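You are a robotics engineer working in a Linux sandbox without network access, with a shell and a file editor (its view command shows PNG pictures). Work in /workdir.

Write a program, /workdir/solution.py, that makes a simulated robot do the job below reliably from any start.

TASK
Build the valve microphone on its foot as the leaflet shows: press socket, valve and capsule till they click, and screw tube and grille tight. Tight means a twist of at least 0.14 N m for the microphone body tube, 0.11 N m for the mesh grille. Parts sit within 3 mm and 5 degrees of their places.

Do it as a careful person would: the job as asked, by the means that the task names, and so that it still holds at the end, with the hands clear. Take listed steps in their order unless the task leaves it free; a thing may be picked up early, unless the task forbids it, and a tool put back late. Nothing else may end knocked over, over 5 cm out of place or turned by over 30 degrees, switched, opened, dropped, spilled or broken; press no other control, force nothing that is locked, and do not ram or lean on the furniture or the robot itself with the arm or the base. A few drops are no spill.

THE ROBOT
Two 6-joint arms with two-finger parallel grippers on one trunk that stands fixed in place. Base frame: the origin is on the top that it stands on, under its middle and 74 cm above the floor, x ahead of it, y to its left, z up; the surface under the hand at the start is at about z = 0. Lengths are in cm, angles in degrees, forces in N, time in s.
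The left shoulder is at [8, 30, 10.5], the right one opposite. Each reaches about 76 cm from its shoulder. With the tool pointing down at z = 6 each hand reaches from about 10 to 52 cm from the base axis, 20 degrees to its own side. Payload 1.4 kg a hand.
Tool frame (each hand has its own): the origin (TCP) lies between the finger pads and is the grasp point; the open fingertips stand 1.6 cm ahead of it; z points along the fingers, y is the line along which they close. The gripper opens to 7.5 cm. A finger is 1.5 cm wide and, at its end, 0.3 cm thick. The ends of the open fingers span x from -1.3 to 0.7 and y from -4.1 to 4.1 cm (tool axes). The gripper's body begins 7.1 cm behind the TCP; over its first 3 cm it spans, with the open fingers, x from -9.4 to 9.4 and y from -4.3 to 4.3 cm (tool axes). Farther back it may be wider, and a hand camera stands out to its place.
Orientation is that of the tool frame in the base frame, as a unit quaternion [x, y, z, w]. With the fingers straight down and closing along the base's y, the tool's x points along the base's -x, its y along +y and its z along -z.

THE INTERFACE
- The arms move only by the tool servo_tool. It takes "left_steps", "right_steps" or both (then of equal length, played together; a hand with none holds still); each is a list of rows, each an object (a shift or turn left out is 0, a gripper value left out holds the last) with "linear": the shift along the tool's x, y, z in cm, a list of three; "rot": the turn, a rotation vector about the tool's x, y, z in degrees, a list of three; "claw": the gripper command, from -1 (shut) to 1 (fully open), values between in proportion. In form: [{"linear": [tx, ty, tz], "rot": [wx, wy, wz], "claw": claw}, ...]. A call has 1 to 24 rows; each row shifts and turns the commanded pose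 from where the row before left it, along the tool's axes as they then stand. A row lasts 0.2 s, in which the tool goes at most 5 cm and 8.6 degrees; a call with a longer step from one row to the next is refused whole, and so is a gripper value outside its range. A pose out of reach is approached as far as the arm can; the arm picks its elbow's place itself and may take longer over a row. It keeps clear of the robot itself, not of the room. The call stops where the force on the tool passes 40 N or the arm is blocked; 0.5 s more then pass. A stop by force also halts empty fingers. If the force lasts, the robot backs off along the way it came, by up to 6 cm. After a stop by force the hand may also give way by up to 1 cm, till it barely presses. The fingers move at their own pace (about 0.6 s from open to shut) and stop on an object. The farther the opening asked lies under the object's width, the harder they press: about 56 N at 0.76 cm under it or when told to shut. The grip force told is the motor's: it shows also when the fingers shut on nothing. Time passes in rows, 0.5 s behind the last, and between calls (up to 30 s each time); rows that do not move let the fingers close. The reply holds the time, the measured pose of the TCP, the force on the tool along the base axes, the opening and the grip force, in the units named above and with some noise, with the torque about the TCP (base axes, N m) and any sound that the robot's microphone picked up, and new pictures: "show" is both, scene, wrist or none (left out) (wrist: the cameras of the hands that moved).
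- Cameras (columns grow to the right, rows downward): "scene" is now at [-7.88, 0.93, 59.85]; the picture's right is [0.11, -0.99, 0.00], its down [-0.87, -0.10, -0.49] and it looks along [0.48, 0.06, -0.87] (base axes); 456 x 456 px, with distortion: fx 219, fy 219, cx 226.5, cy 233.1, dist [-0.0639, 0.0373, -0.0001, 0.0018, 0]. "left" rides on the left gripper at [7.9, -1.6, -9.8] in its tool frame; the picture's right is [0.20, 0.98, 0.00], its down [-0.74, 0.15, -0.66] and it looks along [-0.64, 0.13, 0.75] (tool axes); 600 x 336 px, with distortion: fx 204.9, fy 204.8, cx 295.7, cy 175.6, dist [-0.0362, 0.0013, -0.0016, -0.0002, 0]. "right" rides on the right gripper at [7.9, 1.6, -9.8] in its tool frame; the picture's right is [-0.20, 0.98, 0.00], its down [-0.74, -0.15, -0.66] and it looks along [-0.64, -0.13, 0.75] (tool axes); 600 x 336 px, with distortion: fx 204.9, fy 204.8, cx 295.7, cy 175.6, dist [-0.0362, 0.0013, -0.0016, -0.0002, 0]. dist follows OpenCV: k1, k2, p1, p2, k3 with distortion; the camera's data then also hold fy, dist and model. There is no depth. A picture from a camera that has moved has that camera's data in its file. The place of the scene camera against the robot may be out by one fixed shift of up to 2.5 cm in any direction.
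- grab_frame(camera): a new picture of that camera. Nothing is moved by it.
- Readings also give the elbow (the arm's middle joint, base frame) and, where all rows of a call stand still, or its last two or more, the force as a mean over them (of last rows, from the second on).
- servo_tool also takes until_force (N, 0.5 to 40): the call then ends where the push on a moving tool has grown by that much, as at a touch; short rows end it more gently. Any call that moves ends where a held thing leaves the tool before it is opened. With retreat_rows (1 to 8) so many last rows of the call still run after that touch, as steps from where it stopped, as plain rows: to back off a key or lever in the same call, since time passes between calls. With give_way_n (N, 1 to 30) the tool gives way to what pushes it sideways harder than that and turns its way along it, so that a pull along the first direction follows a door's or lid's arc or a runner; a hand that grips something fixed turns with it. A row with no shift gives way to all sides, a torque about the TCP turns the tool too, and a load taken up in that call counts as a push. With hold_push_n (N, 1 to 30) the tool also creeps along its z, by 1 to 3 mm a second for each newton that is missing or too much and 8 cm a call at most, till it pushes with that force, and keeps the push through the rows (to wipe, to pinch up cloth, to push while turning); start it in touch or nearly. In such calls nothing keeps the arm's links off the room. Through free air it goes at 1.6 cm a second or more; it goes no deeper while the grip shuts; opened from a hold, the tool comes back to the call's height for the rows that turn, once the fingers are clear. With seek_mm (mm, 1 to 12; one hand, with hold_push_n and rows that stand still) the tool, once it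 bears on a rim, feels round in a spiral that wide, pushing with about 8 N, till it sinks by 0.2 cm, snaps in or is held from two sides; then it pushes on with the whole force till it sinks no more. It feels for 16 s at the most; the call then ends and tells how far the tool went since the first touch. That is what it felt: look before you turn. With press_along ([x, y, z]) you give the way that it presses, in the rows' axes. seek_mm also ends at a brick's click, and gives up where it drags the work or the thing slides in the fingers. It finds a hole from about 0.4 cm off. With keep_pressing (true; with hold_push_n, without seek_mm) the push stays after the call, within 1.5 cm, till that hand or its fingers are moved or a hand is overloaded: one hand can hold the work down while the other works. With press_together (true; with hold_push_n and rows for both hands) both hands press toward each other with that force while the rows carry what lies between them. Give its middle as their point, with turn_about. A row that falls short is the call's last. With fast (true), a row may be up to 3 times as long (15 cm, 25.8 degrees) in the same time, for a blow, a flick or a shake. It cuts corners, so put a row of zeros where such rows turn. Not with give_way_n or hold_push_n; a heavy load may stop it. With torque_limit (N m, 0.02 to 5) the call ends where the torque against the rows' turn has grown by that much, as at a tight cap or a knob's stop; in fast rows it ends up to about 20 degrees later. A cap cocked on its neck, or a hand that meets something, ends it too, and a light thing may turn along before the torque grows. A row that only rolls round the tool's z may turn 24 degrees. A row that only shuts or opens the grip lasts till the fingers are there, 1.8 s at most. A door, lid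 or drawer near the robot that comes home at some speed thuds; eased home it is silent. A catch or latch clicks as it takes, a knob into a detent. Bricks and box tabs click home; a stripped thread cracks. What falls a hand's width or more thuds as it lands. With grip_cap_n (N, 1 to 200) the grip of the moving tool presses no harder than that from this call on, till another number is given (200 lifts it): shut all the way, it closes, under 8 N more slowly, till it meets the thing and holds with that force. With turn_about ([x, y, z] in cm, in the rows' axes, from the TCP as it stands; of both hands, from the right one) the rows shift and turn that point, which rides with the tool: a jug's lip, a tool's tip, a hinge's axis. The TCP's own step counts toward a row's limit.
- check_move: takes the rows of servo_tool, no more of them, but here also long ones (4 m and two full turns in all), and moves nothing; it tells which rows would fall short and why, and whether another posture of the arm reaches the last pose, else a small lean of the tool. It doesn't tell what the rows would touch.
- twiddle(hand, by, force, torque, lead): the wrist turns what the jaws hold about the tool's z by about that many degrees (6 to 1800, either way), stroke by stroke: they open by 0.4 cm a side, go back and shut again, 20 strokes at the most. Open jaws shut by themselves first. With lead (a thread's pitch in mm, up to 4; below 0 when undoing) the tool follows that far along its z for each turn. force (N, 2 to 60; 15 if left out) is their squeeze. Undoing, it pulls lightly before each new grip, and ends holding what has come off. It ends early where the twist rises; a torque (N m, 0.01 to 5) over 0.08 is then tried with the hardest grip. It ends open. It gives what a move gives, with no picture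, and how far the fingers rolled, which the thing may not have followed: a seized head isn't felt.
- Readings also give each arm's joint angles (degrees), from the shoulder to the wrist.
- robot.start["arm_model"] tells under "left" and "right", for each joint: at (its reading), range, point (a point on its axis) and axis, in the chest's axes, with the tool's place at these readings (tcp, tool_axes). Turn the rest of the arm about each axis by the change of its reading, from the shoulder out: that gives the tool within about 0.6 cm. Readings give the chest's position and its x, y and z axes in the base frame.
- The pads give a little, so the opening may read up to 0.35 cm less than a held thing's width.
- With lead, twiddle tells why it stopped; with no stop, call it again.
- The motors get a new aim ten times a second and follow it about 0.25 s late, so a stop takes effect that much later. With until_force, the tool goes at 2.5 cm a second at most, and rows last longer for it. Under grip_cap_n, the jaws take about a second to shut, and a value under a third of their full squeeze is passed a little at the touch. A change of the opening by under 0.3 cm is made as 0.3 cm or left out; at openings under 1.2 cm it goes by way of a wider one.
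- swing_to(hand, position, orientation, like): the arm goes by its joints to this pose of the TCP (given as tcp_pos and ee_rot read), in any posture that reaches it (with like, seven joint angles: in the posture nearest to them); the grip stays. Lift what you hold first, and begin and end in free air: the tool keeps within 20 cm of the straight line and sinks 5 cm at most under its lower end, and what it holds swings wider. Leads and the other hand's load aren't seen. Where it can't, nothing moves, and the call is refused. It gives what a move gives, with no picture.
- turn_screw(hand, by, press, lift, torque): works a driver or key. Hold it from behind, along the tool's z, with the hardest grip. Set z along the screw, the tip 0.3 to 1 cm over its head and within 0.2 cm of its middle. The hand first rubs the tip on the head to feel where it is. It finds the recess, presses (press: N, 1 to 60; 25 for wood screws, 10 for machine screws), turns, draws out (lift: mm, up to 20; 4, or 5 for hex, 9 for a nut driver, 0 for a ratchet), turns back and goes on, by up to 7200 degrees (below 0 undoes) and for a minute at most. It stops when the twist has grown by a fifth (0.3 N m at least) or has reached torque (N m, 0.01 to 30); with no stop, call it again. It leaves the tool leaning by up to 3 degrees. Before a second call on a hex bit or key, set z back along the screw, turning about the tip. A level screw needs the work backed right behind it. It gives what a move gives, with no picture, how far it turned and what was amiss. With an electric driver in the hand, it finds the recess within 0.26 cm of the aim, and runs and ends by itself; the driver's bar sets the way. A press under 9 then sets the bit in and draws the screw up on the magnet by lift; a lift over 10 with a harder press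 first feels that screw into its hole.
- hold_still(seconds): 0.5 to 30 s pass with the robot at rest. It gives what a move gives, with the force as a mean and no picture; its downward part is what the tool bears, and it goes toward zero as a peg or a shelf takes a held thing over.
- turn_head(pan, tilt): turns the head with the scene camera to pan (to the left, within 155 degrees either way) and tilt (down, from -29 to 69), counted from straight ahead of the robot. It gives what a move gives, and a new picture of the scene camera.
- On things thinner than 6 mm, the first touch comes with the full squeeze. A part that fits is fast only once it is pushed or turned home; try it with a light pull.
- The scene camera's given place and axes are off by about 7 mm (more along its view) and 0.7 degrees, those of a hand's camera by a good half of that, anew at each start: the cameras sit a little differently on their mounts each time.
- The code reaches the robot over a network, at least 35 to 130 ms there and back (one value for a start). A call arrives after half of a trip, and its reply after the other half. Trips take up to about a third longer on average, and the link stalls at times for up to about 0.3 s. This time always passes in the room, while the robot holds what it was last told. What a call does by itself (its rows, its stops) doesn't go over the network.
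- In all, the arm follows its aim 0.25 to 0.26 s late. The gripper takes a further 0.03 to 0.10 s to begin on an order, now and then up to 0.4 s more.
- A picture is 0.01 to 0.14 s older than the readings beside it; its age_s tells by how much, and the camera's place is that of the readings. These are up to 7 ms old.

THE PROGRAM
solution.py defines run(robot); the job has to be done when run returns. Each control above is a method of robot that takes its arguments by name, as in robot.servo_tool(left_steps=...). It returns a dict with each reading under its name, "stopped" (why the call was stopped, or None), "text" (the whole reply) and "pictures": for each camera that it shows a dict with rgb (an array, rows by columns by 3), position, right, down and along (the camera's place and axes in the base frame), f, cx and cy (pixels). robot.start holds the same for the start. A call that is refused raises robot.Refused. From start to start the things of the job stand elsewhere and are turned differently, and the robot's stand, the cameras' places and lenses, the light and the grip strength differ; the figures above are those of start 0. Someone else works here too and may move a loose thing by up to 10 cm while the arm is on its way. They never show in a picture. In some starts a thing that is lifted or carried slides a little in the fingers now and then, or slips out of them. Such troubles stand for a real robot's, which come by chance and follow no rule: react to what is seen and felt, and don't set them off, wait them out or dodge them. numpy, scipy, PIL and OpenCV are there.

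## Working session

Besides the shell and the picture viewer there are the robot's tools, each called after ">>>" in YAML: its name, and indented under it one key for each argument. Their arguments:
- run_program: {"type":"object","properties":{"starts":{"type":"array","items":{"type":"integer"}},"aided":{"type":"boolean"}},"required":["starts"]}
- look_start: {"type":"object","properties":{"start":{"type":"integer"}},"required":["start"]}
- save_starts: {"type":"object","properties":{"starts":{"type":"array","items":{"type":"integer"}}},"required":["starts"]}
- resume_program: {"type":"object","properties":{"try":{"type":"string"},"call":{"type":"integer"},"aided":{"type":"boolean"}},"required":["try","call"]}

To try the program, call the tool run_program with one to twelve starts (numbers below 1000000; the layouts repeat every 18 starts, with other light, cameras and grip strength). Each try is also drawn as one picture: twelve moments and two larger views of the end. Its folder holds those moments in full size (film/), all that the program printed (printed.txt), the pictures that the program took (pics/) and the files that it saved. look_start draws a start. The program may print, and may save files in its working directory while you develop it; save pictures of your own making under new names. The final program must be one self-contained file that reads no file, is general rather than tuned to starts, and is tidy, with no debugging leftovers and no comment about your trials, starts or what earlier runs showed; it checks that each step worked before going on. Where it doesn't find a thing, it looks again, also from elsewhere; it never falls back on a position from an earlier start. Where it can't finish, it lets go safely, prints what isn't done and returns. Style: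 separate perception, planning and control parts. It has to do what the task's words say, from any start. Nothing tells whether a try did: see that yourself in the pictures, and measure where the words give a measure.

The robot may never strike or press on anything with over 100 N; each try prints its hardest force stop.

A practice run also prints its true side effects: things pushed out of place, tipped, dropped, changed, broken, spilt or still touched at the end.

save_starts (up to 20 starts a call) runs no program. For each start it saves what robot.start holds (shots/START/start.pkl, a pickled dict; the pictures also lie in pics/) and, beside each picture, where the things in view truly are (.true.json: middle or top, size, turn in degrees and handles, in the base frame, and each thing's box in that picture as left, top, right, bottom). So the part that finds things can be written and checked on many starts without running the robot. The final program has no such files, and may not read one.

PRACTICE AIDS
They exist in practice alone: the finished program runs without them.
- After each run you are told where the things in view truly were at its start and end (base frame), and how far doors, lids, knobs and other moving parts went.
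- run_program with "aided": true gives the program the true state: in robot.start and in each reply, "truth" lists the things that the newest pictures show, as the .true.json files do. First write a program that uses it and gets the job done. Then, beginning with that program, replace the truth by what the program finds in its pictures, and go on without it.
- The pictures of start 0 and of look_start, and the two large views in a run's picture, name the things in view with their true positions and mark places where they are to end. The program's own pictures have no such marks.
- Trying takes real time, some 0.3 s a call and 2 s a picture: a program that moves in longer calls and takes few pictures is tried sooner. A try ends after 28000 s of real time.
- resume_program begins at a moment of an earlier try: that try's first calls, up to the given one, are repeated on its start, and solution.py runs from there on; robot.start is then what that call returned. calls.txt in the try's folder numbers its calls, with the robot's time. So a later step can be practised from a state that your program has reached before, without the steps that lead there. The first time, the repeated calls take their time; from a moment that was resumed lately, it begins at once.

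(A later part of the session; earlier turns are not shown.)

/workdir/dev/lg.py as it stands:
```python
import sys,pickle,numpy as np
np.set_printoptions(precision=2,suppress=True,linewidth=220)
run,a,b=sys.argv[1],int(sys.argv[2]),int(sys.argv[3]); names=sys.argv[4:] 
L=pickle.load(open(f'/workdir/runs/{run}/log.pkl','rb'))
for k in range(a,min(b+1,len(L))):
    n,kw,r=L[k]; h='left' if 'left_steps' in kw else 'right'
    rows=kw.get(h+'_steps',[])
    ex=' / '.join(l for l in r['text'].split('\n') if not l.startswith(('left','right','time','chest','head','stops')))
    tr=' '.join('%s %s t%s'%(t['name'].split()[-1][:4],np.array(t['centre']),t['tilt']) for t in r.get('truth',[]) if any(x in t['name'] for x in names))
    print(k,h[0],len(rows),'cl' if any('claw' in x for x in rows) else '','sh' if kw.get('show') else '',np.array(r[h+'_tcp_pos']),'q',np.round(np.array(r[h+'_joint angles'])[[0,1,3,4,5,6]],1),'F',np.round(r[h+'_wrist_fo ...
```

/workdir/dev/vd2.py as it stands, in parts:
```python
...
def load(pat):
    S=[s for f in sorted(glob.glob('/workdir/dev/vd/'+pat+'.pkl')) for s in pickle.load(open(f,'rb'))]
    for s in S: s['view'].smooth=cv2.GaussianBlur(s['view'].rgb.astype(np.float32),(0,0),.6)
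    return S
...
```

```bash
cd /workdir/dev; export OMP_NUM_THREADS=1; cat > fin.py <<'E'
import pickle,glob,sys,numpy as np
np.set_printoptions(precision=2,suppress=True,linewidth=220)
for f in sorted(glob.glob('/workdir/runs/%s/log.pkl'%sys.argv[1])):
    L=pickle.load(open(f,'rb')); last={}
    for n,k,r in L:
        for t in r.get('truth',[]): last[t['name']]=t
    if 'microphone foot' not in last: continue
    c=np.array(last['microphone foot']['centre']); o=f.split('/')[-2]+' '
    for n in 'transformer socket valve tube capsule grille shield'.split():
        t=[t for k,t in last.items() if k.endswith(n)][0]; p=np.array(t['centre'])
        o+='%s %.1f/%.1f/%s '%(n[:3],np.hypot(*(p-c)[:2]),p[2],t['tilt'])
    print(o)
E
python fin.py '03[12]_*'; tail -12 ../runs/032_start61/steps.txt | cut -c1-200;  tail -12 ../runs/032_start54/steps.txt | cut -c1-200; python - <<'E'
import pickle
L=pickle.load(open('/workdir/runs/032_start61/log.pkl','rb'))
for t in L[-1][2]['truth']: print(t)
E
```

```text
031_start54 tra 0.1/5.7/0 soc 0.1/7.3/0 val 0.1/10.2/0 tub 0.0/9.5/0 cap 4.0/35.7/27 gri 31.1/3.5/0 shi 21.1/3.3/12 
031_start58 tra 0.0/5.7/0 soc 0.0/7.3/1 val 0.1/10.2/1 tub 0.0/9.5/0 cap 0.0/15.0/0 gri 31.2/3.5/0 shi 26.7/3.6/22 
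031_start59 tra 7.7/2.6/79 soc 9.3/2.9/78 val 0.1/6.9/11 tub 18.1/6.3/0 cap 19.8/1.1/2 gri 32.3/3.5/0 shi 16.1/3.5/18 
031_start61 tra 0.0/5.7/0 soc 0.0/7.3/0 val 15.4/2.1/90 tub 12.1/3.5/90 cap 20.7/1.1/0 gri 23.3/3.5/0 shi 24.1/3.4/14 
031_start62 tra 0.1/5.7/0 soc 0.1/7.3/0 val 0.8/10.7/0 tub 18.2/3.5/90 cap 19.0/2.2/0 gri 30.4/3.5/0 shi 18.2/3.6/21 
031_start63 tra 0.1/5.7/0 soc 0.1/7.3/0 val 0.1/10.2/0 tub 0.0/9.5/0 cap 0.0/14.9/0 gri 0.0/16.2/0 shi 0.1/17.6/0 
031_start64 tra 0.1/5.7/0 soc 0.1/7.3/0 val 0.1/10.2/0 tub 0.0/9.5/0 cap 0.0/14.9/0 gri 0.0/16.2/0 shi 0.1/17.6/0 
031_start69 tra 0.5/6.1/55 soc 2.0/7.0/62 val 12.2/16.1/8 tub 16.3/3.5/90 cap 17.9/1.7/90 gri 31.3/3.5/0 shi 23.4/3.9/0 
032_start54 tra 0.1/5.7/0 soc 0.1/7.3/0 val 0.1/10.2/0 tub 0.0/9.5/0 cap 0.0/14.9/0 gri 0.0/16.2/0 shi 0.1/17.6/0 
032_start58 tra 0.1/5.7/0 soc 0.1/7.3/4 val 0.3/10.2/4 tub 0.0/9.5/0 cap 0.0/14.9/0 gri 32.9/3.5/0 shi 26.6/3.6/22 
032_start59 tra 0.0/5.7/0 soc 0.0/7.3/0 val 0.0/10.2/0 tub 0.0/9.5/0 cap 0.0/14.9/0 gri 0.0/16.2/0 shi 0.4/18.8/10 
032_start61 tra 0.1/5.7/0 soc 0.1/7.3/0 val 0.0/10.2/0 tub 0.0/9.5/0 cap 0.0/14.9/0 gri 0.0/16.2/0 shi 0.1/17.7/5 
032_start62 tra 0.1/5.7/0 soc 0.1/7.3/0 val 0.1/10.2/0 tub 0.0/9.5/0 cap 0.0/14.9/0 gri 0.0/16.2/0 shi 0.1/17.6/0 
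032_start65 tra 0.1/5.7/0 soc 0.0/7.3/1 val 0.0/10.2/1 tub 0.0/9.5/0 cap 0.1/14.9/0 gri 0.0/16.2/0 shi 0.1/17.6/0 
032_start66 tra 0.1/5.7/0 soc 0.1/7.3/3 val 0.1/10.2/3 tub 0.0/9.5/0 cap 0.0/14.9/0 gri 0.0/16.2/0 shi 0.1/17.6/0 
032_start69 tra 0.1/5.7/0 soc 0.1/7.3/3 val 0.1/10.2/3 tub 0.0/9.5/0 cap 0.0/14.9/0 gri 0.0/16.2/0 shi 0.1/17.6/0 
 866 1373.3 > line_up foam
 867 1374.1   look 116 lr foa* .91/.72 foa err [-0.02 -0.08 -0.02] tilt 2/1 1s
 879 1390.8   look 117 lr foa* .92/.73 foa err [ 0.03 -0.11 -0.05] tilt 2/1 1s
 879 1390.8 < line_up  err [ 0.03 -0.11 -0.05] tilt 2/1 on foot [ 0.15 17.77  1.28] cpu 2
 881 1394.4   bear 0.50 3N [ 0.09 16.07  0.61] 
 882 1395.7   bear 0.50 3N [ 0.05 14.73  1.38] 
 883 1397.1   bear 0.50 3N [ 0.05 13.71  1.07] 
 885 1399.2   look 118 lr foa* .94/.60 foa err [ 0.04 -0.02 -0.05] tilt 4/5 1s
 885 1399.2 > let_go foam
 888 1404.5   look 119 lr foa .93/.72 foa err [ 0.04 -0.04  0.02] tilt 5/5 1s
 888 1404.5 < let_go  err [ 0.04 -0.04  0.02] tilt 5/5 on foot [ 0.18 13.85  4.67] cpu 1
 888 1404.5 < insert  err [ 0.04 -0.04  0.02] tilt 5/5 on foot [ 0.18 13.85  4.67] cpu 4
 914 1473.1   look 120 lr foa .97/.73 foa err [0.04 0.03 0.05] tilt 5/6 1s
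 914 1473.1 < let_go  err [0.04 0.03 0.05] tilt 5/6 on foot [ 0.04 14.38  5.41] cpu 1
 914 1473.1 < insert  err [0.04 0.03 0.05] tilt 5/6 on foot [ 0.04 14.38  5.41] cpu 4
 914 1473.1 > press_home foam
 914 1473.1 > close_in foam left score -1.4 pitch 24 open 1.0
 919 1486.0   look 121 l foa .96/.76 foa err [0.04 0.03 0.05] tilt 5/6 0s
 920 1487.2   look 122 l foa .96/.76 foa err [0.03 0.03 0.05] tilt 5/6 0s
 922 1489.7   look 123 l foa .99/.76 foa err [0.03 0.03 0.07] tilt 5/6 0s
 927 1494.9   look 124 l foa .98/.75 foa err [0.03 0.03 0.07] tilt 5/6 0s
 927 1494.9 < close_in  err [0.03 0.03 0.07] tilt 5/6 on foot [ 0.07 14.4   5.25] cpu 2
 943 1515.3   look 125 l foa .91/.71 foa err [-0.06  0.13  0.14] tilt 3/0 0s
 943 1515.3 < press_home  err [-0.06  0.13  0.14] tilt 3/0 on foot [ 0.16 13.87  3.5 ] cpu 2
{'name': 'microphone foot', 'centre': [35.3, 4.0, 3.2], 'size': [11.6, 11.6, 4.1], 'yaw': 92.0, 'tilt': 0, 'foot_top_z': [1.1, 5.2]}
{'name': 'output transformer', 'centre': [35.4, 4.0, 5.7], 'size': [2.6, 2.6, 2.8], 'yaw': 152.0, 'tilt': 0, 'foot_top_z': [4.3, 7.1]}
{'name': 'foam pop shield', 'centre': [35.4, 3.9, 17.7], 'size': [5.8, 5.8, 5.5], 'yaw': 96.0, 'tilt': 5, 'foot_top_z': [14.6, 20.8]}
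{'name': 'valve socket', 'centre': [35.4, 4.0, 7.3], 'size': [3.5, 3.5, 1.8], 'yaw': -79.0, 'tilt': 0, 'foot_top_z': [6.4, 8.2]}
{'name': 'glass valve', 'centre': [35.3, 4.0, 10.2], 'size': [2.1, 2.1, 5.2], 'yaw': 179.0, 'tilt': 0, 'foot_top_z': [7.6, 12.8]}
{'name': 'microphone body tube', 'centre': [35.3, 4.0, 9.5], 'size': [4.7, 4.7, 10.3], 'yaw': -154.0, 'tilt': 0, 'foot_top_z': [4.3, 14.6]}
{'name': 'microphone capsule', 'centre': [35.3, 4.0, 14.9], 'size': [3.3, 3.3, 2.2], 'yaw': -78.0, 'tilt': 0, 'foot_top_z': [13.8, 16.0]}
{'name': 'mesh grille', 'centre': [35.3, 4.0, 16.2], 'size': [4.7, 4.7, 4.7], 'yaw': -64.0, 'tilt': 0, 'foot_top_z': [13.9, 18.6]}
{'name': 'yellow kids t-shirt', 'centre': [31.2, 52.7, 2.7], 'corners': [[20.3, 53.0, 0.3], [38.0, 42.0, 4.4], [44.6, 50.6, 0.6], [27.8, 65.2, 0.5]], 'top_z': 8.7, 'own_corners': [[24.3, 54.2, 0.1], [37.8, 63.7, 0.7], [38.8, 50.0, 0.2], [31.0, 51.4, 0.1]], 'lies_open': 0.2, 'neck': [37.4, 49.9, 0.6]}
```

```bash
cd /workdir/dev; export OMP_NUM_THREADS=1; cat > tl.py <<'E'
import pickle,glob,sys,numpy as np
np.set_printoptions(precision=2,suppress=True,linewidth=220)
for f in sorted(glob.glob('/workdir/runs/%s/log.pkl'%sys.argv[1])):
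    L=pickle.load(open(f,'rb')); last={}; o=f.split('/')[-2]+' '; prev=None
    for i,(n,k,r) in enumerate(L):
        for t in r.get('truth',[]): last[t['name']]=t
        if 'microphone foot' not in last: continue
        c=np.array(last['microphone foot']['centre']); t=[t for k,t in last.items() if k.endswith(sys.argv[2])]
        if not t: continue
        t=t[0]; p=np.array(t['centre']); d=np.hypot(*(p-c)[:2])
        if d<1 and p[2]<float(sys.argv[3]):
            s='%.1f/%.1f/%s'%(d,p[2],t['tilt'])+('*' if 'snap' in r['text'] else '')
            if s!=prev: o+='%d:%s '%(i,s)
            prev=s
    print(o[:900])
E
python tl.py '032_*' socket 8.3
```

```text
032_start54 80:0.0/8.0/2 81:0.0/7.8/2 84:0.0/7.7/2 85:0.0/7.6/2 86:0.0/7.3/1* 87:0.0/7.2/1 89:0.0/7.3/0 168:0.1/7.3/0 171:0.0/7.3/0 172:0.0/7.2/1 173:0.1/7.2/0 175:0.1/7.2/0* 176:0.1/7.2/1 178:0.1/7.3/1 213:0.1/7.3/0 286:0.1/7.3/1 477:0.0/7.3/1 546:0.1/7.3/1 565:0.1/7.3/1* 566:0.1/7.3/1 615:0.0/7.3/1 616:0.1/7.3/1 830:0.1/7.3/0 
032_start58 139:0.6/8.2/1 140:0.4/8.0/1 142:0.3/8.0/1 143:0.1/8.0/1 152:0.1/7.8/2 155:0.1/7.6/1 156:0.1/7.2/1* 157:0.1/7.2/1 159:0.1/7.3/0 267:0.0/7.3/1 268:0.0/7.3/0 270:0.0/7.2/0 271:0.1/7.2/1 273:0.1/7.2/0* 274:0.1/7.2/1 276:0.1/7.3/4 385:0.0/7.4/4 388:0.1/7.3/4 418:0.0/7.3/4 419:0.0/7.4/4 420:0.0/7.3/4 482:0.0/7.4/4 483:0.0/7.3/4 710:0.0/7.3/4* 711:0.0/7.3/4 712:0.1/7.3/4 783:0.0/7.3/4 886:0.1/7.3/4 
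032_start59 70:0.1/8.2/1 71:0.0/8.2/1 75:0.0/7.9/1 78:0.0/7.6/1 79:0.0/7.5/1 80:0.0/7.2/1* 81:0.0/7.2/1 83:0.0/7.3/0 200:0.1/7.3/2 202:0.1/7.3/1 203:0.0/7.3/1 204:0.0/7.2/1 207:0.0/7.3/1 208:0.0/7.2/0 210:0.0/7.3/3 242:0.0/7.3/2 243:0.0/7.2/2 244:0.0/7.2/1* 245:0.0/7.2/1 246:0.0/7.3/0 590:0.0/7.3/0* 591:0.0/7.3/0 
032_start61 78:0.0/8.0/2 81:0.0/8.1/2 85:0.0/8.2/2 87:0.0/8.1/2 88:0.0/7.9/2 91:0.0/7.7/2 92:0.0/7.6/2 93:0.0/7.3/2* 94:0.0/7.2/1 96:0.0/7.3/0 159:0.0/7.2/0 162:0.0/7.2/0* 163:0.0/7.2/0 164:0.1/7.2/1 165:0.1/7.3/2 166:0.1/7.3/1 532:0.1/7.3/1* 533:0.1/7.3/1 615:0.1/7.3/0 616:0.1/7.3/1 619:0.1/7.3/0 620:0.1/7.3/1 621:0.1/7.3/0 
032_start62 104:0.0/8.1/1 106:0.0/8.0/1 109:0.0/7.8/1 110:0.0/7.6/1 111:0.0/7.2/1* 112:0.0/7.2/1 114:0.1/7.3/0 183:0.1/7.2/1 184:0.0/7.2/1 186:0.0/7.2/0* 187:0.1/7.2/0 189:0.1/7.3/1 190:0.1/7.3/0 568:0.1/7.3/0* 569:0.1/7.3/0 649:0.0/7.3/0 673:0.1/7.3/0 675:0.0/7.3/0 687:0.1/7.3/0 807:0.0/7.3/0 808:0.1/7.3/0 809:0.0/7.3/0 871:0.1/7.3/0 
032_start65 82:0.1/8.0/1 84:0.1/8.1/1 87:0.0/8.2/1 89:0.0/7.9/1 92:0.1/7.7/1 93:0.1/7.6/1 94:0.0/7.2/1* 95:0.1/7.2/1 96:0.0/7.2/1 97:0.1/7.3/0 192:0.1/7.3/1 194:0.0/7.3/1 195:0.0/7.2/1 199:0.0/7.2/2* 200:0.0/7.2/1 201:0.1/7.2/2 202:0.0/7.3/1 203:0.1/7.3/0 285:0.0/7.3/1 288:0.0/7.3/0 388:0.0/7.3/1 389:0.0/7.3/0 390:0.0/7.3/1 394:0.0/7.3/0 405:0.0/7.3/1 477:0.1/7.3/1 484:0.0/7.3/1 485:0.1/7.3/1 491:0.0/7.3/1 492:0.1/7.3/1 508:0.0/7.3/1 509:0.1/7.3/1 513:0.0/7.3/1 525:0.1/7.3/1 526:0.0/7.3/1 634:0.0/7.3/1* 635:0.0/7.3/1 638:0.0/7.3/1* 639:0.0/7.3/1 905:0.1/7.3/1 955:0.0/7.3/1 
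032_start66 102:0.1/8.0/2 105:0.1/8.2/3 107:0.0/7.9/1 110:0.0/7.6/1 111:0.0/7.3/1* 112:0.0/7.2/0 114:0.0/7.3/0 177:0.0/7.2/0 180:0.0/7.2/0* 181:0.0/7.2/0 182:0.1/7.2/1 183:0.2/7.4/8 184:0.0/7.3/3 199:0.1/7.3/3 459:0.0/7.3/3 481:0.1/7.3/3 488:0.0/7.3/3 498:0.1/7.3/3 546:0.1/7.3/3* 547:0.1/7.3/3 
032_start69 87:0.0/7.9/1 90:0.0/7.6/1 91:0.0/7.5/1 92:0.0/7.2/1* 93:0.0/7.2/0 95:0.0/7.3/0 186:0.0/7.2/0 188:0.1/7.2/0 189:0.0/7.2/1* 190:0.1/7.2/1 191:0.0/7.3/3 273:0.1/7.3/3 274:0.0/7.3/3 329:0.1/7.3/3 336:0.0/7.3/3 341:0.1/7.3/3 460:0.0/7.3/3 609:0.0/7.3/3* 610:0.0/7.3/3 661:0.1/7.4/3 664:0.0/7.3/3 831:0.1/7.3/3 
```

```bash
cd /workdir/dev; export OMP_NUM_THREADS=1; python lg.py 032_start58 264 278 glass socket| cut -c1-230; echo; python lg.py 032_start66 174 185 glass socket| cut -c1-230; echo; python lg.py 032_start69 183 193 glass socket | cut -c1-230
```

```text
264 r 5   [29.09  3.12 12.42] q [ 62.5   0.2 114.6  21.5 114.2  23.5] F [ 2.  2. -1.] w 1.97 32.1 sock [30.3  3.7  7.3] t0 valv [30.3  3.6 11.6] t2 
265 r 5   [28.93  3.25 11.72] q [ 62.7   1.3 114.6  21.4 113.6  22.8] F [ 0. -0.  0.] w 1.97 32.1 sock [30.3  3.7  7.3] t0 valv [30.2  3.7 10.9] t1 
266 l 1  sh [35.71 11.42 20.42] q [ 22.1 -24.6 126.8  23.2  55.3 -71.6] F [ 2. -0.  0.] w 3.37 0.0 sock [30.3  3.7  7.3] t0 valv [30.2  3.7 10.9] t1 
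267 r 3   [28.88  3.33 11.15] q [ 62.6   2.1 114.6  21.4 113.2  22.6] F [-1. -4. -0.] w 1.97 32.2 sock [30.2  3.7  7.3] t1 valv [30.1  3.8 10.3] t1 
268 r 4   [28.85  3.28 11.08] q [ 62.7   2.1 114.7  21.4 113.3  22.4] F [1. 1. 4.] w 1.97 31.7 sock [30.2  3.7  7.3] t0 valv [30.1  3.7 10.3] t1 
269 l 1  sh [35.69 11.41 20.41] q [ 22.1 -24.6 126.9  23.2  55.3 -71.6] F [ 4. -0.  2.] w 3.37 0.1 sock [30.2  3.7  7.3] t0 valv [30.1  3.7 10.3] t1 
270 r 5   [28.88  3.23 10.84] q [ 62.6   1.6 116.2  19.5 113.2  22.2] F [-2. -1. 14.] w 1.97 31.8 sock [30.2  3.7  7.2] t0 valv [30.2  3.8 10.3] t1 
271 r 3   [28.89  3.13 10.66] q [ 62.5   1.5 116.8  19.  113.1  21.8] F [-3. -1. 16.] w 1.97 32.4 sock [30.3  3.7  7.2] t1 valv [30.2  3.8 10.2] t2 
272 r 3   [28.85  3.01 10.24] q [ 62.5   1.8 117.3  18.6 113.1  21.5] F [-2. -0. 19.] w 1.97 32.8 sock [30.3  3.8  7.2] t1 valv [30.3  3.8 10.2] t2 
273 r 3   [28.78  2.87  9.83] q [ 62.5   2.  117.8  18.4 113.   21.4] F [-3. -1. 22.] w 1.97 32.1 sock [30.3  3.8  7.2] t0 valv [30.3  3.7 10.1] t1 heard: snap
274 r 3   [28.83  2.88  9.72] q [ 62.4   2.  118.   18.  112.9  21.3] F [-4. -1. 26.] w 1.97 31.9 sock [30.3  3.8  7.2] t1 valv [30.3  3.8 10.1] t0 
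275 r 7   [29.13  3.23 10.71] q [ 62.3   1.1 117.9  16.8 113.1  20.8] F [-3. -5. 12.] w 1.97 32.7 sock [30.3  3.8  7.2] t1 valv [30.4  3.8 10.1] t1 
276 r 2 cl  [27.51  1.07  6.52] q [ 62.6   4.3 119.6  21.7 112.1  21. ] F [-0.  1.  1.] w 3.37 0.1 sock [30.3  3.8  7.3] t4 valv [30.1  3.9 10.2] t4 
277 r 5   [26.32 -0.23  7.41] q [ 64.4   0.4 121.6  24.1 114.4  21.2] F [1. 4. 0.] w 3.37 0.0 sock [30.3  3.8  7.3] t4 valv [30.1  3.9 10.2] t4 
278 l 1  sh [35.66 11.38 20.38] q [ 22.2 -24.6 127.   23.2  55.3 -71.7] F [ 1. -1.  1.] w 3.37 0.1 sock [30.3  3.8  7.3] t4 valv [30.1  3.9 10.2] t4 

174 l 3   [29.95 -1.8  10.76] q [ 63.   -1.1 122.5  12.3 121.2  27.1] F [-0.  0.  2.] w 1.96 32.8 sock [30.8 -2.1  7.3] t0 valv [30.8 -2.1 10.3] t1 
175 l 1  sh [29.95 -1.8  10.76] q [ 63.   -1.1 122.5  12.3 121.2  27.1] F [0. 0. 2.] w 1.96 33.4 sock [30.8 -2.1  7.3] t0 valv [30.8 -2.1 10.3] t1 
176 l 4   [29.73 -1.88 10.54] q [ 63.6  -1.3 123.6  10.8 121.7  27. ] F [-1. -0. 12.] w 1.96 33.8 sock [30.8 -2.1  7.3] t0 valv [30.8 -2.1 10.3] t0 
177 l 3   [29.72 -1.8  10.4 ] q [ 63.5  -1.4 124.1  10.3 121.7  26.7] F [-0.  0. 15.] w 1.96 33.1 sock [30.8 -2.1  7.2] t0 valv [30.8 -2.1 10.3] t0 
178 l 3   [29.62 -1.79 10.32] q [ 63.6  -1.4 124.4  10.1 121.7  26.6] F [ 1. -0. 18.] w 1.96 33.4 sock [30.8 -2.1  7.2] t0 valv [30.8 -2.1 10.2] t1 
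179 l 3   [29.62 -1.66  9.85] q [ 63.5  -1.1 124.8   9.8 121.6  26.6] F [-1.  0. 18.] w 1.96 33.0 sock [30.8 -2.1  7.2] t0 valv [30.8 -2.1 10.2] t1 
180 l 3   [29.56 -1.51  9.45] q [ 63.5  -0.9 125.3   9.5 121.5  26.5] F [-1.  1. 23.] w 1.96 32.9 sock [30.8 -2.1  7.2] t0 valv [30.8 -2.1 10.1] t1 heard: snap
181 l 3   [29.51 -1.54  9.38] q [ 63.6  -0.9 125.6   9.2 121.4  26.3] F [-2.  2. 28.] w 1.96 33.3 sock [30.8 -2.1  7.2] t0 valv [30.8 -2.1 10.1] t1 
182 l 8   [29.79 -1.9  10.41] q [ 63.5  -1.7 125.2   8.1 121.8  26.3] F [-2.  4. 10.] w 1.96 33.0 sock [30.9 -2.1  7.2] t1 valv [30.8 -2.1 10.1] t1 
183 l 2 cl  [29.31 -1.6   8.8 ] q [ 63.5  -0.3 125.7   9.4 120.6  26.5] F [ 0. -1.  5.] w 3.38 0.4 sock [30.7 -2.3  7.4] t8 valv [30.4 -2.6 10.3] t8 
184 l 8   [26.72 -0.71 10.13] q [ 67.4  -5.6 127.6  13.8 123.3  29.6] F [ 2. -3. -0.] w 3.37 0.1 sock [30.8 -2.1  7.3] t3 valv [30.7 -2.2 10.2] t3 
185 l 1  sh [26.71 -0.7  10.12] q [ 67.4  -5.6 127.6  13.9 123.3  29.7] F [ 2. -3.  1.] w 3.37 0.0 sock [30.8 -2.1  7.3] t3 valv [30.7 -2.2 10.2] t3 

183 r 3   [27.23 14.35 13.07] q [ 62.3  12.7 103.7   9.8  82.3  -4.7] F [-0.  0.  4.] w 1.97 35.1 sock [28.6 13.3  7.3] t0 valv [28.6 13.3 10.3] t1 
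184 l 1  sh [32.19 18.94 16.93] q [  9.6   5.3  91.1  78.8  58.9 -33. ] F [-2.  0. -0.] w 3.37 0.1 sock [28.6 13.3  7.3] t0 valv [28.6 13.3 10.3] t1 
185 r 5   [27.05 14.32 12.83] q [ 62.3  12.8 103.9   9.9  82.2  -4.5] F [ 0.  1. 11.] w 1.97 35.0 sock [28.6 13.3  7.3] t0 valv [28.6 13.3 10.3] t1 
186 r 4   [26.85 14.3  12.63] q [ 62.5  12.7 104.4   9.5  82.1  -4.4] F [ 0.  0. 15.] w 1.97 35.0 sock [28.6 13.3  7.2] t0 valv [28.6 13.3 10.3] t2 
187 r 3   [26.69 14.32 12.52] q [ 62.6  12.7 104.6   9.5  81.9  -4.3] F [ 0. -2. 16.] w 1.97 35.5 sock [28.6 13.3  7.2] t0 valv [28.6 13.3 10.2] t2 
188 r 4   [26.62 14.2  12.18] q [ 62.6  12.8 105.1   9.3  81.8  -4.3] F [-1. -2. 19.] w 1.97 35.2 sock [28.6 13.4  7.2] t0 valv [28.6 13.3 10.2] t2 
189 r 3   [27.08 14.38 12.93] q [ 62.5  12.4 104.7   8.5  82.4  -5.1] F [ 1. -1.  3.] w 1.97 34.6 sock [28.6 13.3  7.2] t1 valv [28.6 13.3 10.2] t2 heard: snap / stopped in row 3 (right hand): the arm was blocked; the commanded po
190 r 5   [26.96 14.38 12.77] q [ 62.4  12.5 104.9   8.5  82.   -4.8] F [ 0. -0. 12.] w 1.97 34.3 sock [28.6 13.4  7.2] t1 valv [28.6 13.3 10.2] t2 
191 r 2 cl  [25.95 11.97  8.16] q [ 62.3  14.7 107.2  13.3  82.4  -5. ] F [0. 1. 2.] w 3.37 0.2 sock [28.6 13.3  7.3] t3 valv [28.7 13.2 10.2] t3 
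192 r 6   [25.12  9.71  8.95] q [ 61.5  10.7 108.8  18.2  81.   -5.3] F [ 2.  4. -1.] w 3.37 0.0 sock [28.6 13.3  7.3] t3 valv [28.7 13.2 10.2] t3 
193 l 1  sh [32.2  18.94 16.92] q [  9.6   5.3  91.1  78.8  58.9 -33. ] F [ 0.  0. -0.] w 3.37 0.0 sock [28.6 13.3  7.3] t3 valv [28.7 13.2 10.2] t3 
```

```bash
cd /workdir/dev; export OMP_NUM_THREADS=1; for p in transformer socket valve tube capsule grille foam; do echo $p $(for f in ../runs/032_*/steps.txt; do awk -v p=$p '/> insert/{on=($5==p)} /< insert/&&on{print}' $f | sed 's/.*tilt \([0-9]*\/[0-9]*\) on foot \[\(.*\)\].*/\1 \2/' | awk '{printf "%s:%.2f ",$1,$3}'; done); done; sed -n 1,140p src/e_scene.py
```

```text
transformer 0/0:3.15 1/0:3.20 1/0:3.15 0/0:3.15 1/0:3.15 1/0:3.17 1/0:3.16 1/0:3.14
socket 0/0:5.22 1/0:5.33 0/0:5.24 0/0:5.24 0/0:5.21 0/0:5.21 0/0:5.21 0/0:5.23
valve 0/1:6.44 0/4:6.45 1/3:6.46 0/1:6.44 0/0:6.40 0/0:6.41 0/3:6.41 0/3:6.48
tube 0/0:3.75 0/0:3.73 0/0:3.77 0/0:3.77 0/0:3.78 0/0:3.76 0/0:3.76 0/0:3.75
capsule 0/0:12.73 0/0:12.65 1/0:12.64 0/0:12.67 0/0:12.66 0/0:12.70 1/0:12.69 1/0:12.82
grille 0/0:13.38 0/0:13.28 0/0:13.30 0/0:13.29 0/0:13.32 1/0:13.33 0/0:13.30
foam 5/6:14.38 5/5:13.85 0/0:13.71 1/0:13.71 1/0:13.72 0/0:13.73
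# ======================================================================================================
# Perception: where the board, the parts and the hands are
# ======================================================================================================

LARGEST_FIRST = ("foot", "tube", "foam", "grille", "socket", "capsule", "transformer", "valve")
UNREST_IN_HAND = np.array([0.05, 0.01, 0.05, 0.1, 0.7, 0.1])

Standing = collections.namedtuple("Standing", "offset height tilt")


def camera_pose(picture):
    axes = np.column_stack([picture["right"], picture["down"], picture["along"]])
    return pose(picture["position"], nearest_rotation(axes))


def bulk_of(arm, posture, width):
    """An arm and its fingers as they hide things from a camera that they do not carry."""
    middles, radii = arm.balls(posture)
    return [Balls(middles[0], radii + 0.8), Fingers(Guess(arm.forward(posture)), width, 0.25)]


class Shot:
    """A picture, the hand that took it if the head did not, and how the hands stood."""

    def __init__(self, hand, picture, hands):
        self.hand, self.picture = hand, picture
        self.stances = {hand: (hand.posture, hand.width) for hand in hands}


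class Part:
    """A part of the kit. Its pose is kept in the frame of its bearer: a hand, the foot, or else the scene.

    The valve's sense is the log odds that it is the way round that its pose says.
    """

    def __init__(self, name):
        self.name, self.solid, self.fit, self.done, self.edges = name, SOLIDS[name], FITS.get(name), False, 0
        self.local = self.bearer = self.covariance = self.unrest = self.last_seen = None
        self.given_up, self.sense = False, 0.0

    @property
    def held(self):
        return self.bearer is not None and not isinstance(self.bearer, Part)

    @property
    def known(self):
        return self.bearer.known if isinstance(self.bearer, Part) else self.local is not None

    @property
    def T(self):
        return self.bearer.T @ self.local if self.bearer else self.local

    @property
    def middle(self):
        return apply(self.T, Z * self.solid.length / 2)

    @property
    def squash(self):
        """How the fingers narrow the foam while they hold it, in its own axes."""
        squash = np.eye(4)
        if self.name == "foam" and self.held:
            squash[:3, :3] -= np.outer(*[self.local[1, :3]] * 2) * max(1 - self.bearer.width / 2 / self.solid.radius, 0)
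        return squash

    def spread(self, local, sigmas):
        """Twists of so much along and about the bearer's axes, turning about the part's middle."""
        twists = np.eye(6)
        twists[:3, 3:] = np.radians(cross_matrix(local[:3, 2] * self.solid.length / 2))
        return twists * sigmas

    def put(self, local, bearer, doubt, unrest=None):
        """Sets the pose, how far off it may be, and how far it may change from one look to the next."""
        if self.local is not None and bearer is self.bearer:
            local = pose(local[:3, 3], rot(turn_between(self.local[:3, 2], local[:3, 2])) @ self.local[:3, :3])
        self.local, self.bearer, self.edges = local, bearer, 0
        if unrest is None:
            unrest = UNREST_IN_HAND if self.held else np.divide(doubt, 6)
        self.covariance, self.unrest = (s @ s.T for s in (self.spread(local, doubt), self.spread(local, unrest)))

    def found(self, find):
        """Takes over a find. A valve that has barely moved is taken to be the same way round as before."""
        local = find.local
        if self.name == "valve" and self.known and not self.held:
            alike = local[:3, 2] @ self.T[:3, 2]
            if abs(alike) < 0.8 or norm(apply(local, Z * VALVE_MIDDLE) - self.middle) > 3:
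                self.sense = 0.0
            elif alike < 0:
                local = local @ VALVE_REVERSED
        self.put(local, self.bearer if self.held else None, find.doubt)

    def lose(self):
        self.last_seen, self.local, self.bearer, self.sense = self.middle, None, None, 0.0

    def cylinders(self):
        T = self.T
        return [(apply(T, Z * low), T[:3, 2], radius, high - low) for radius, low, high in self.solid.bulk]


class Scene:
    """What is known of the work place. Its frame is fixed to the board as the head's camera first shows it."""

    def __init__(self, hands):
        self.hands = hands
        self.parts = {name: Part(name) for name in SOLIDS}
        self.foot = self.parts["foot"]
        self.board, self.origin, self.head_error = pose(), np.zeros(3), np.zeros(6)
        self.canvases = []

    def standing(self):
        """The parts whose place is known and that are in no hand."""
        return [part for part in self.parts.values() if part.known and not part.held]

    def lost(self):
        return [self.parts[name] for name in LARGEST_FIRST if self.parts[name].local is None]

    def next_part(self):
        return next((self.parts[name] for name in FITS if not self.parts[name].done), None)

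    def load_of(self, hand):
        return next((part for part in self.parts.values() if part.bearer is hand), None)

    def on_table(self, points):
        """Whether the points lie over the table, in front of the robot's own feet."""
        x, y = np.moveaxis((points - self.origin)[..., :2], -1, 0)
        inside = (np.abs(apply(inv(self.board), points)[..., :2]) < TABLE_HALF).all(-1)
        return inside & (x > np.select([np.abs(y) < 7, np.abs(y) > 18], [6.5, 11.5], 0))

    def ground(self, points, part):
        """The height of what the part would rest on under each point: the table, the board or the foot's plate."""
        heights = BOARD_TOP * (np.abs(apply(inv(self.board), points))[..., :2] < BOARD_HALF[:2]).all(-1)
        if part is self.foot or not self.foot.known:
            return heights
        radii, tops = self.foot.solid.corners[3:1:-1].T
        plate = np.interp(norm((points - self.foot.T[:3, 3])[..., :2]), radii, tops, right=-9)
        return np.maximum(heights, plate + self.foot.T[2, 3])

    def places_on_foot(self, part):
        """Where the part would be if it is the next to go on and has landed on what is built."""
        if not self.foot.known or part is not self.next_part():
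            return []
```

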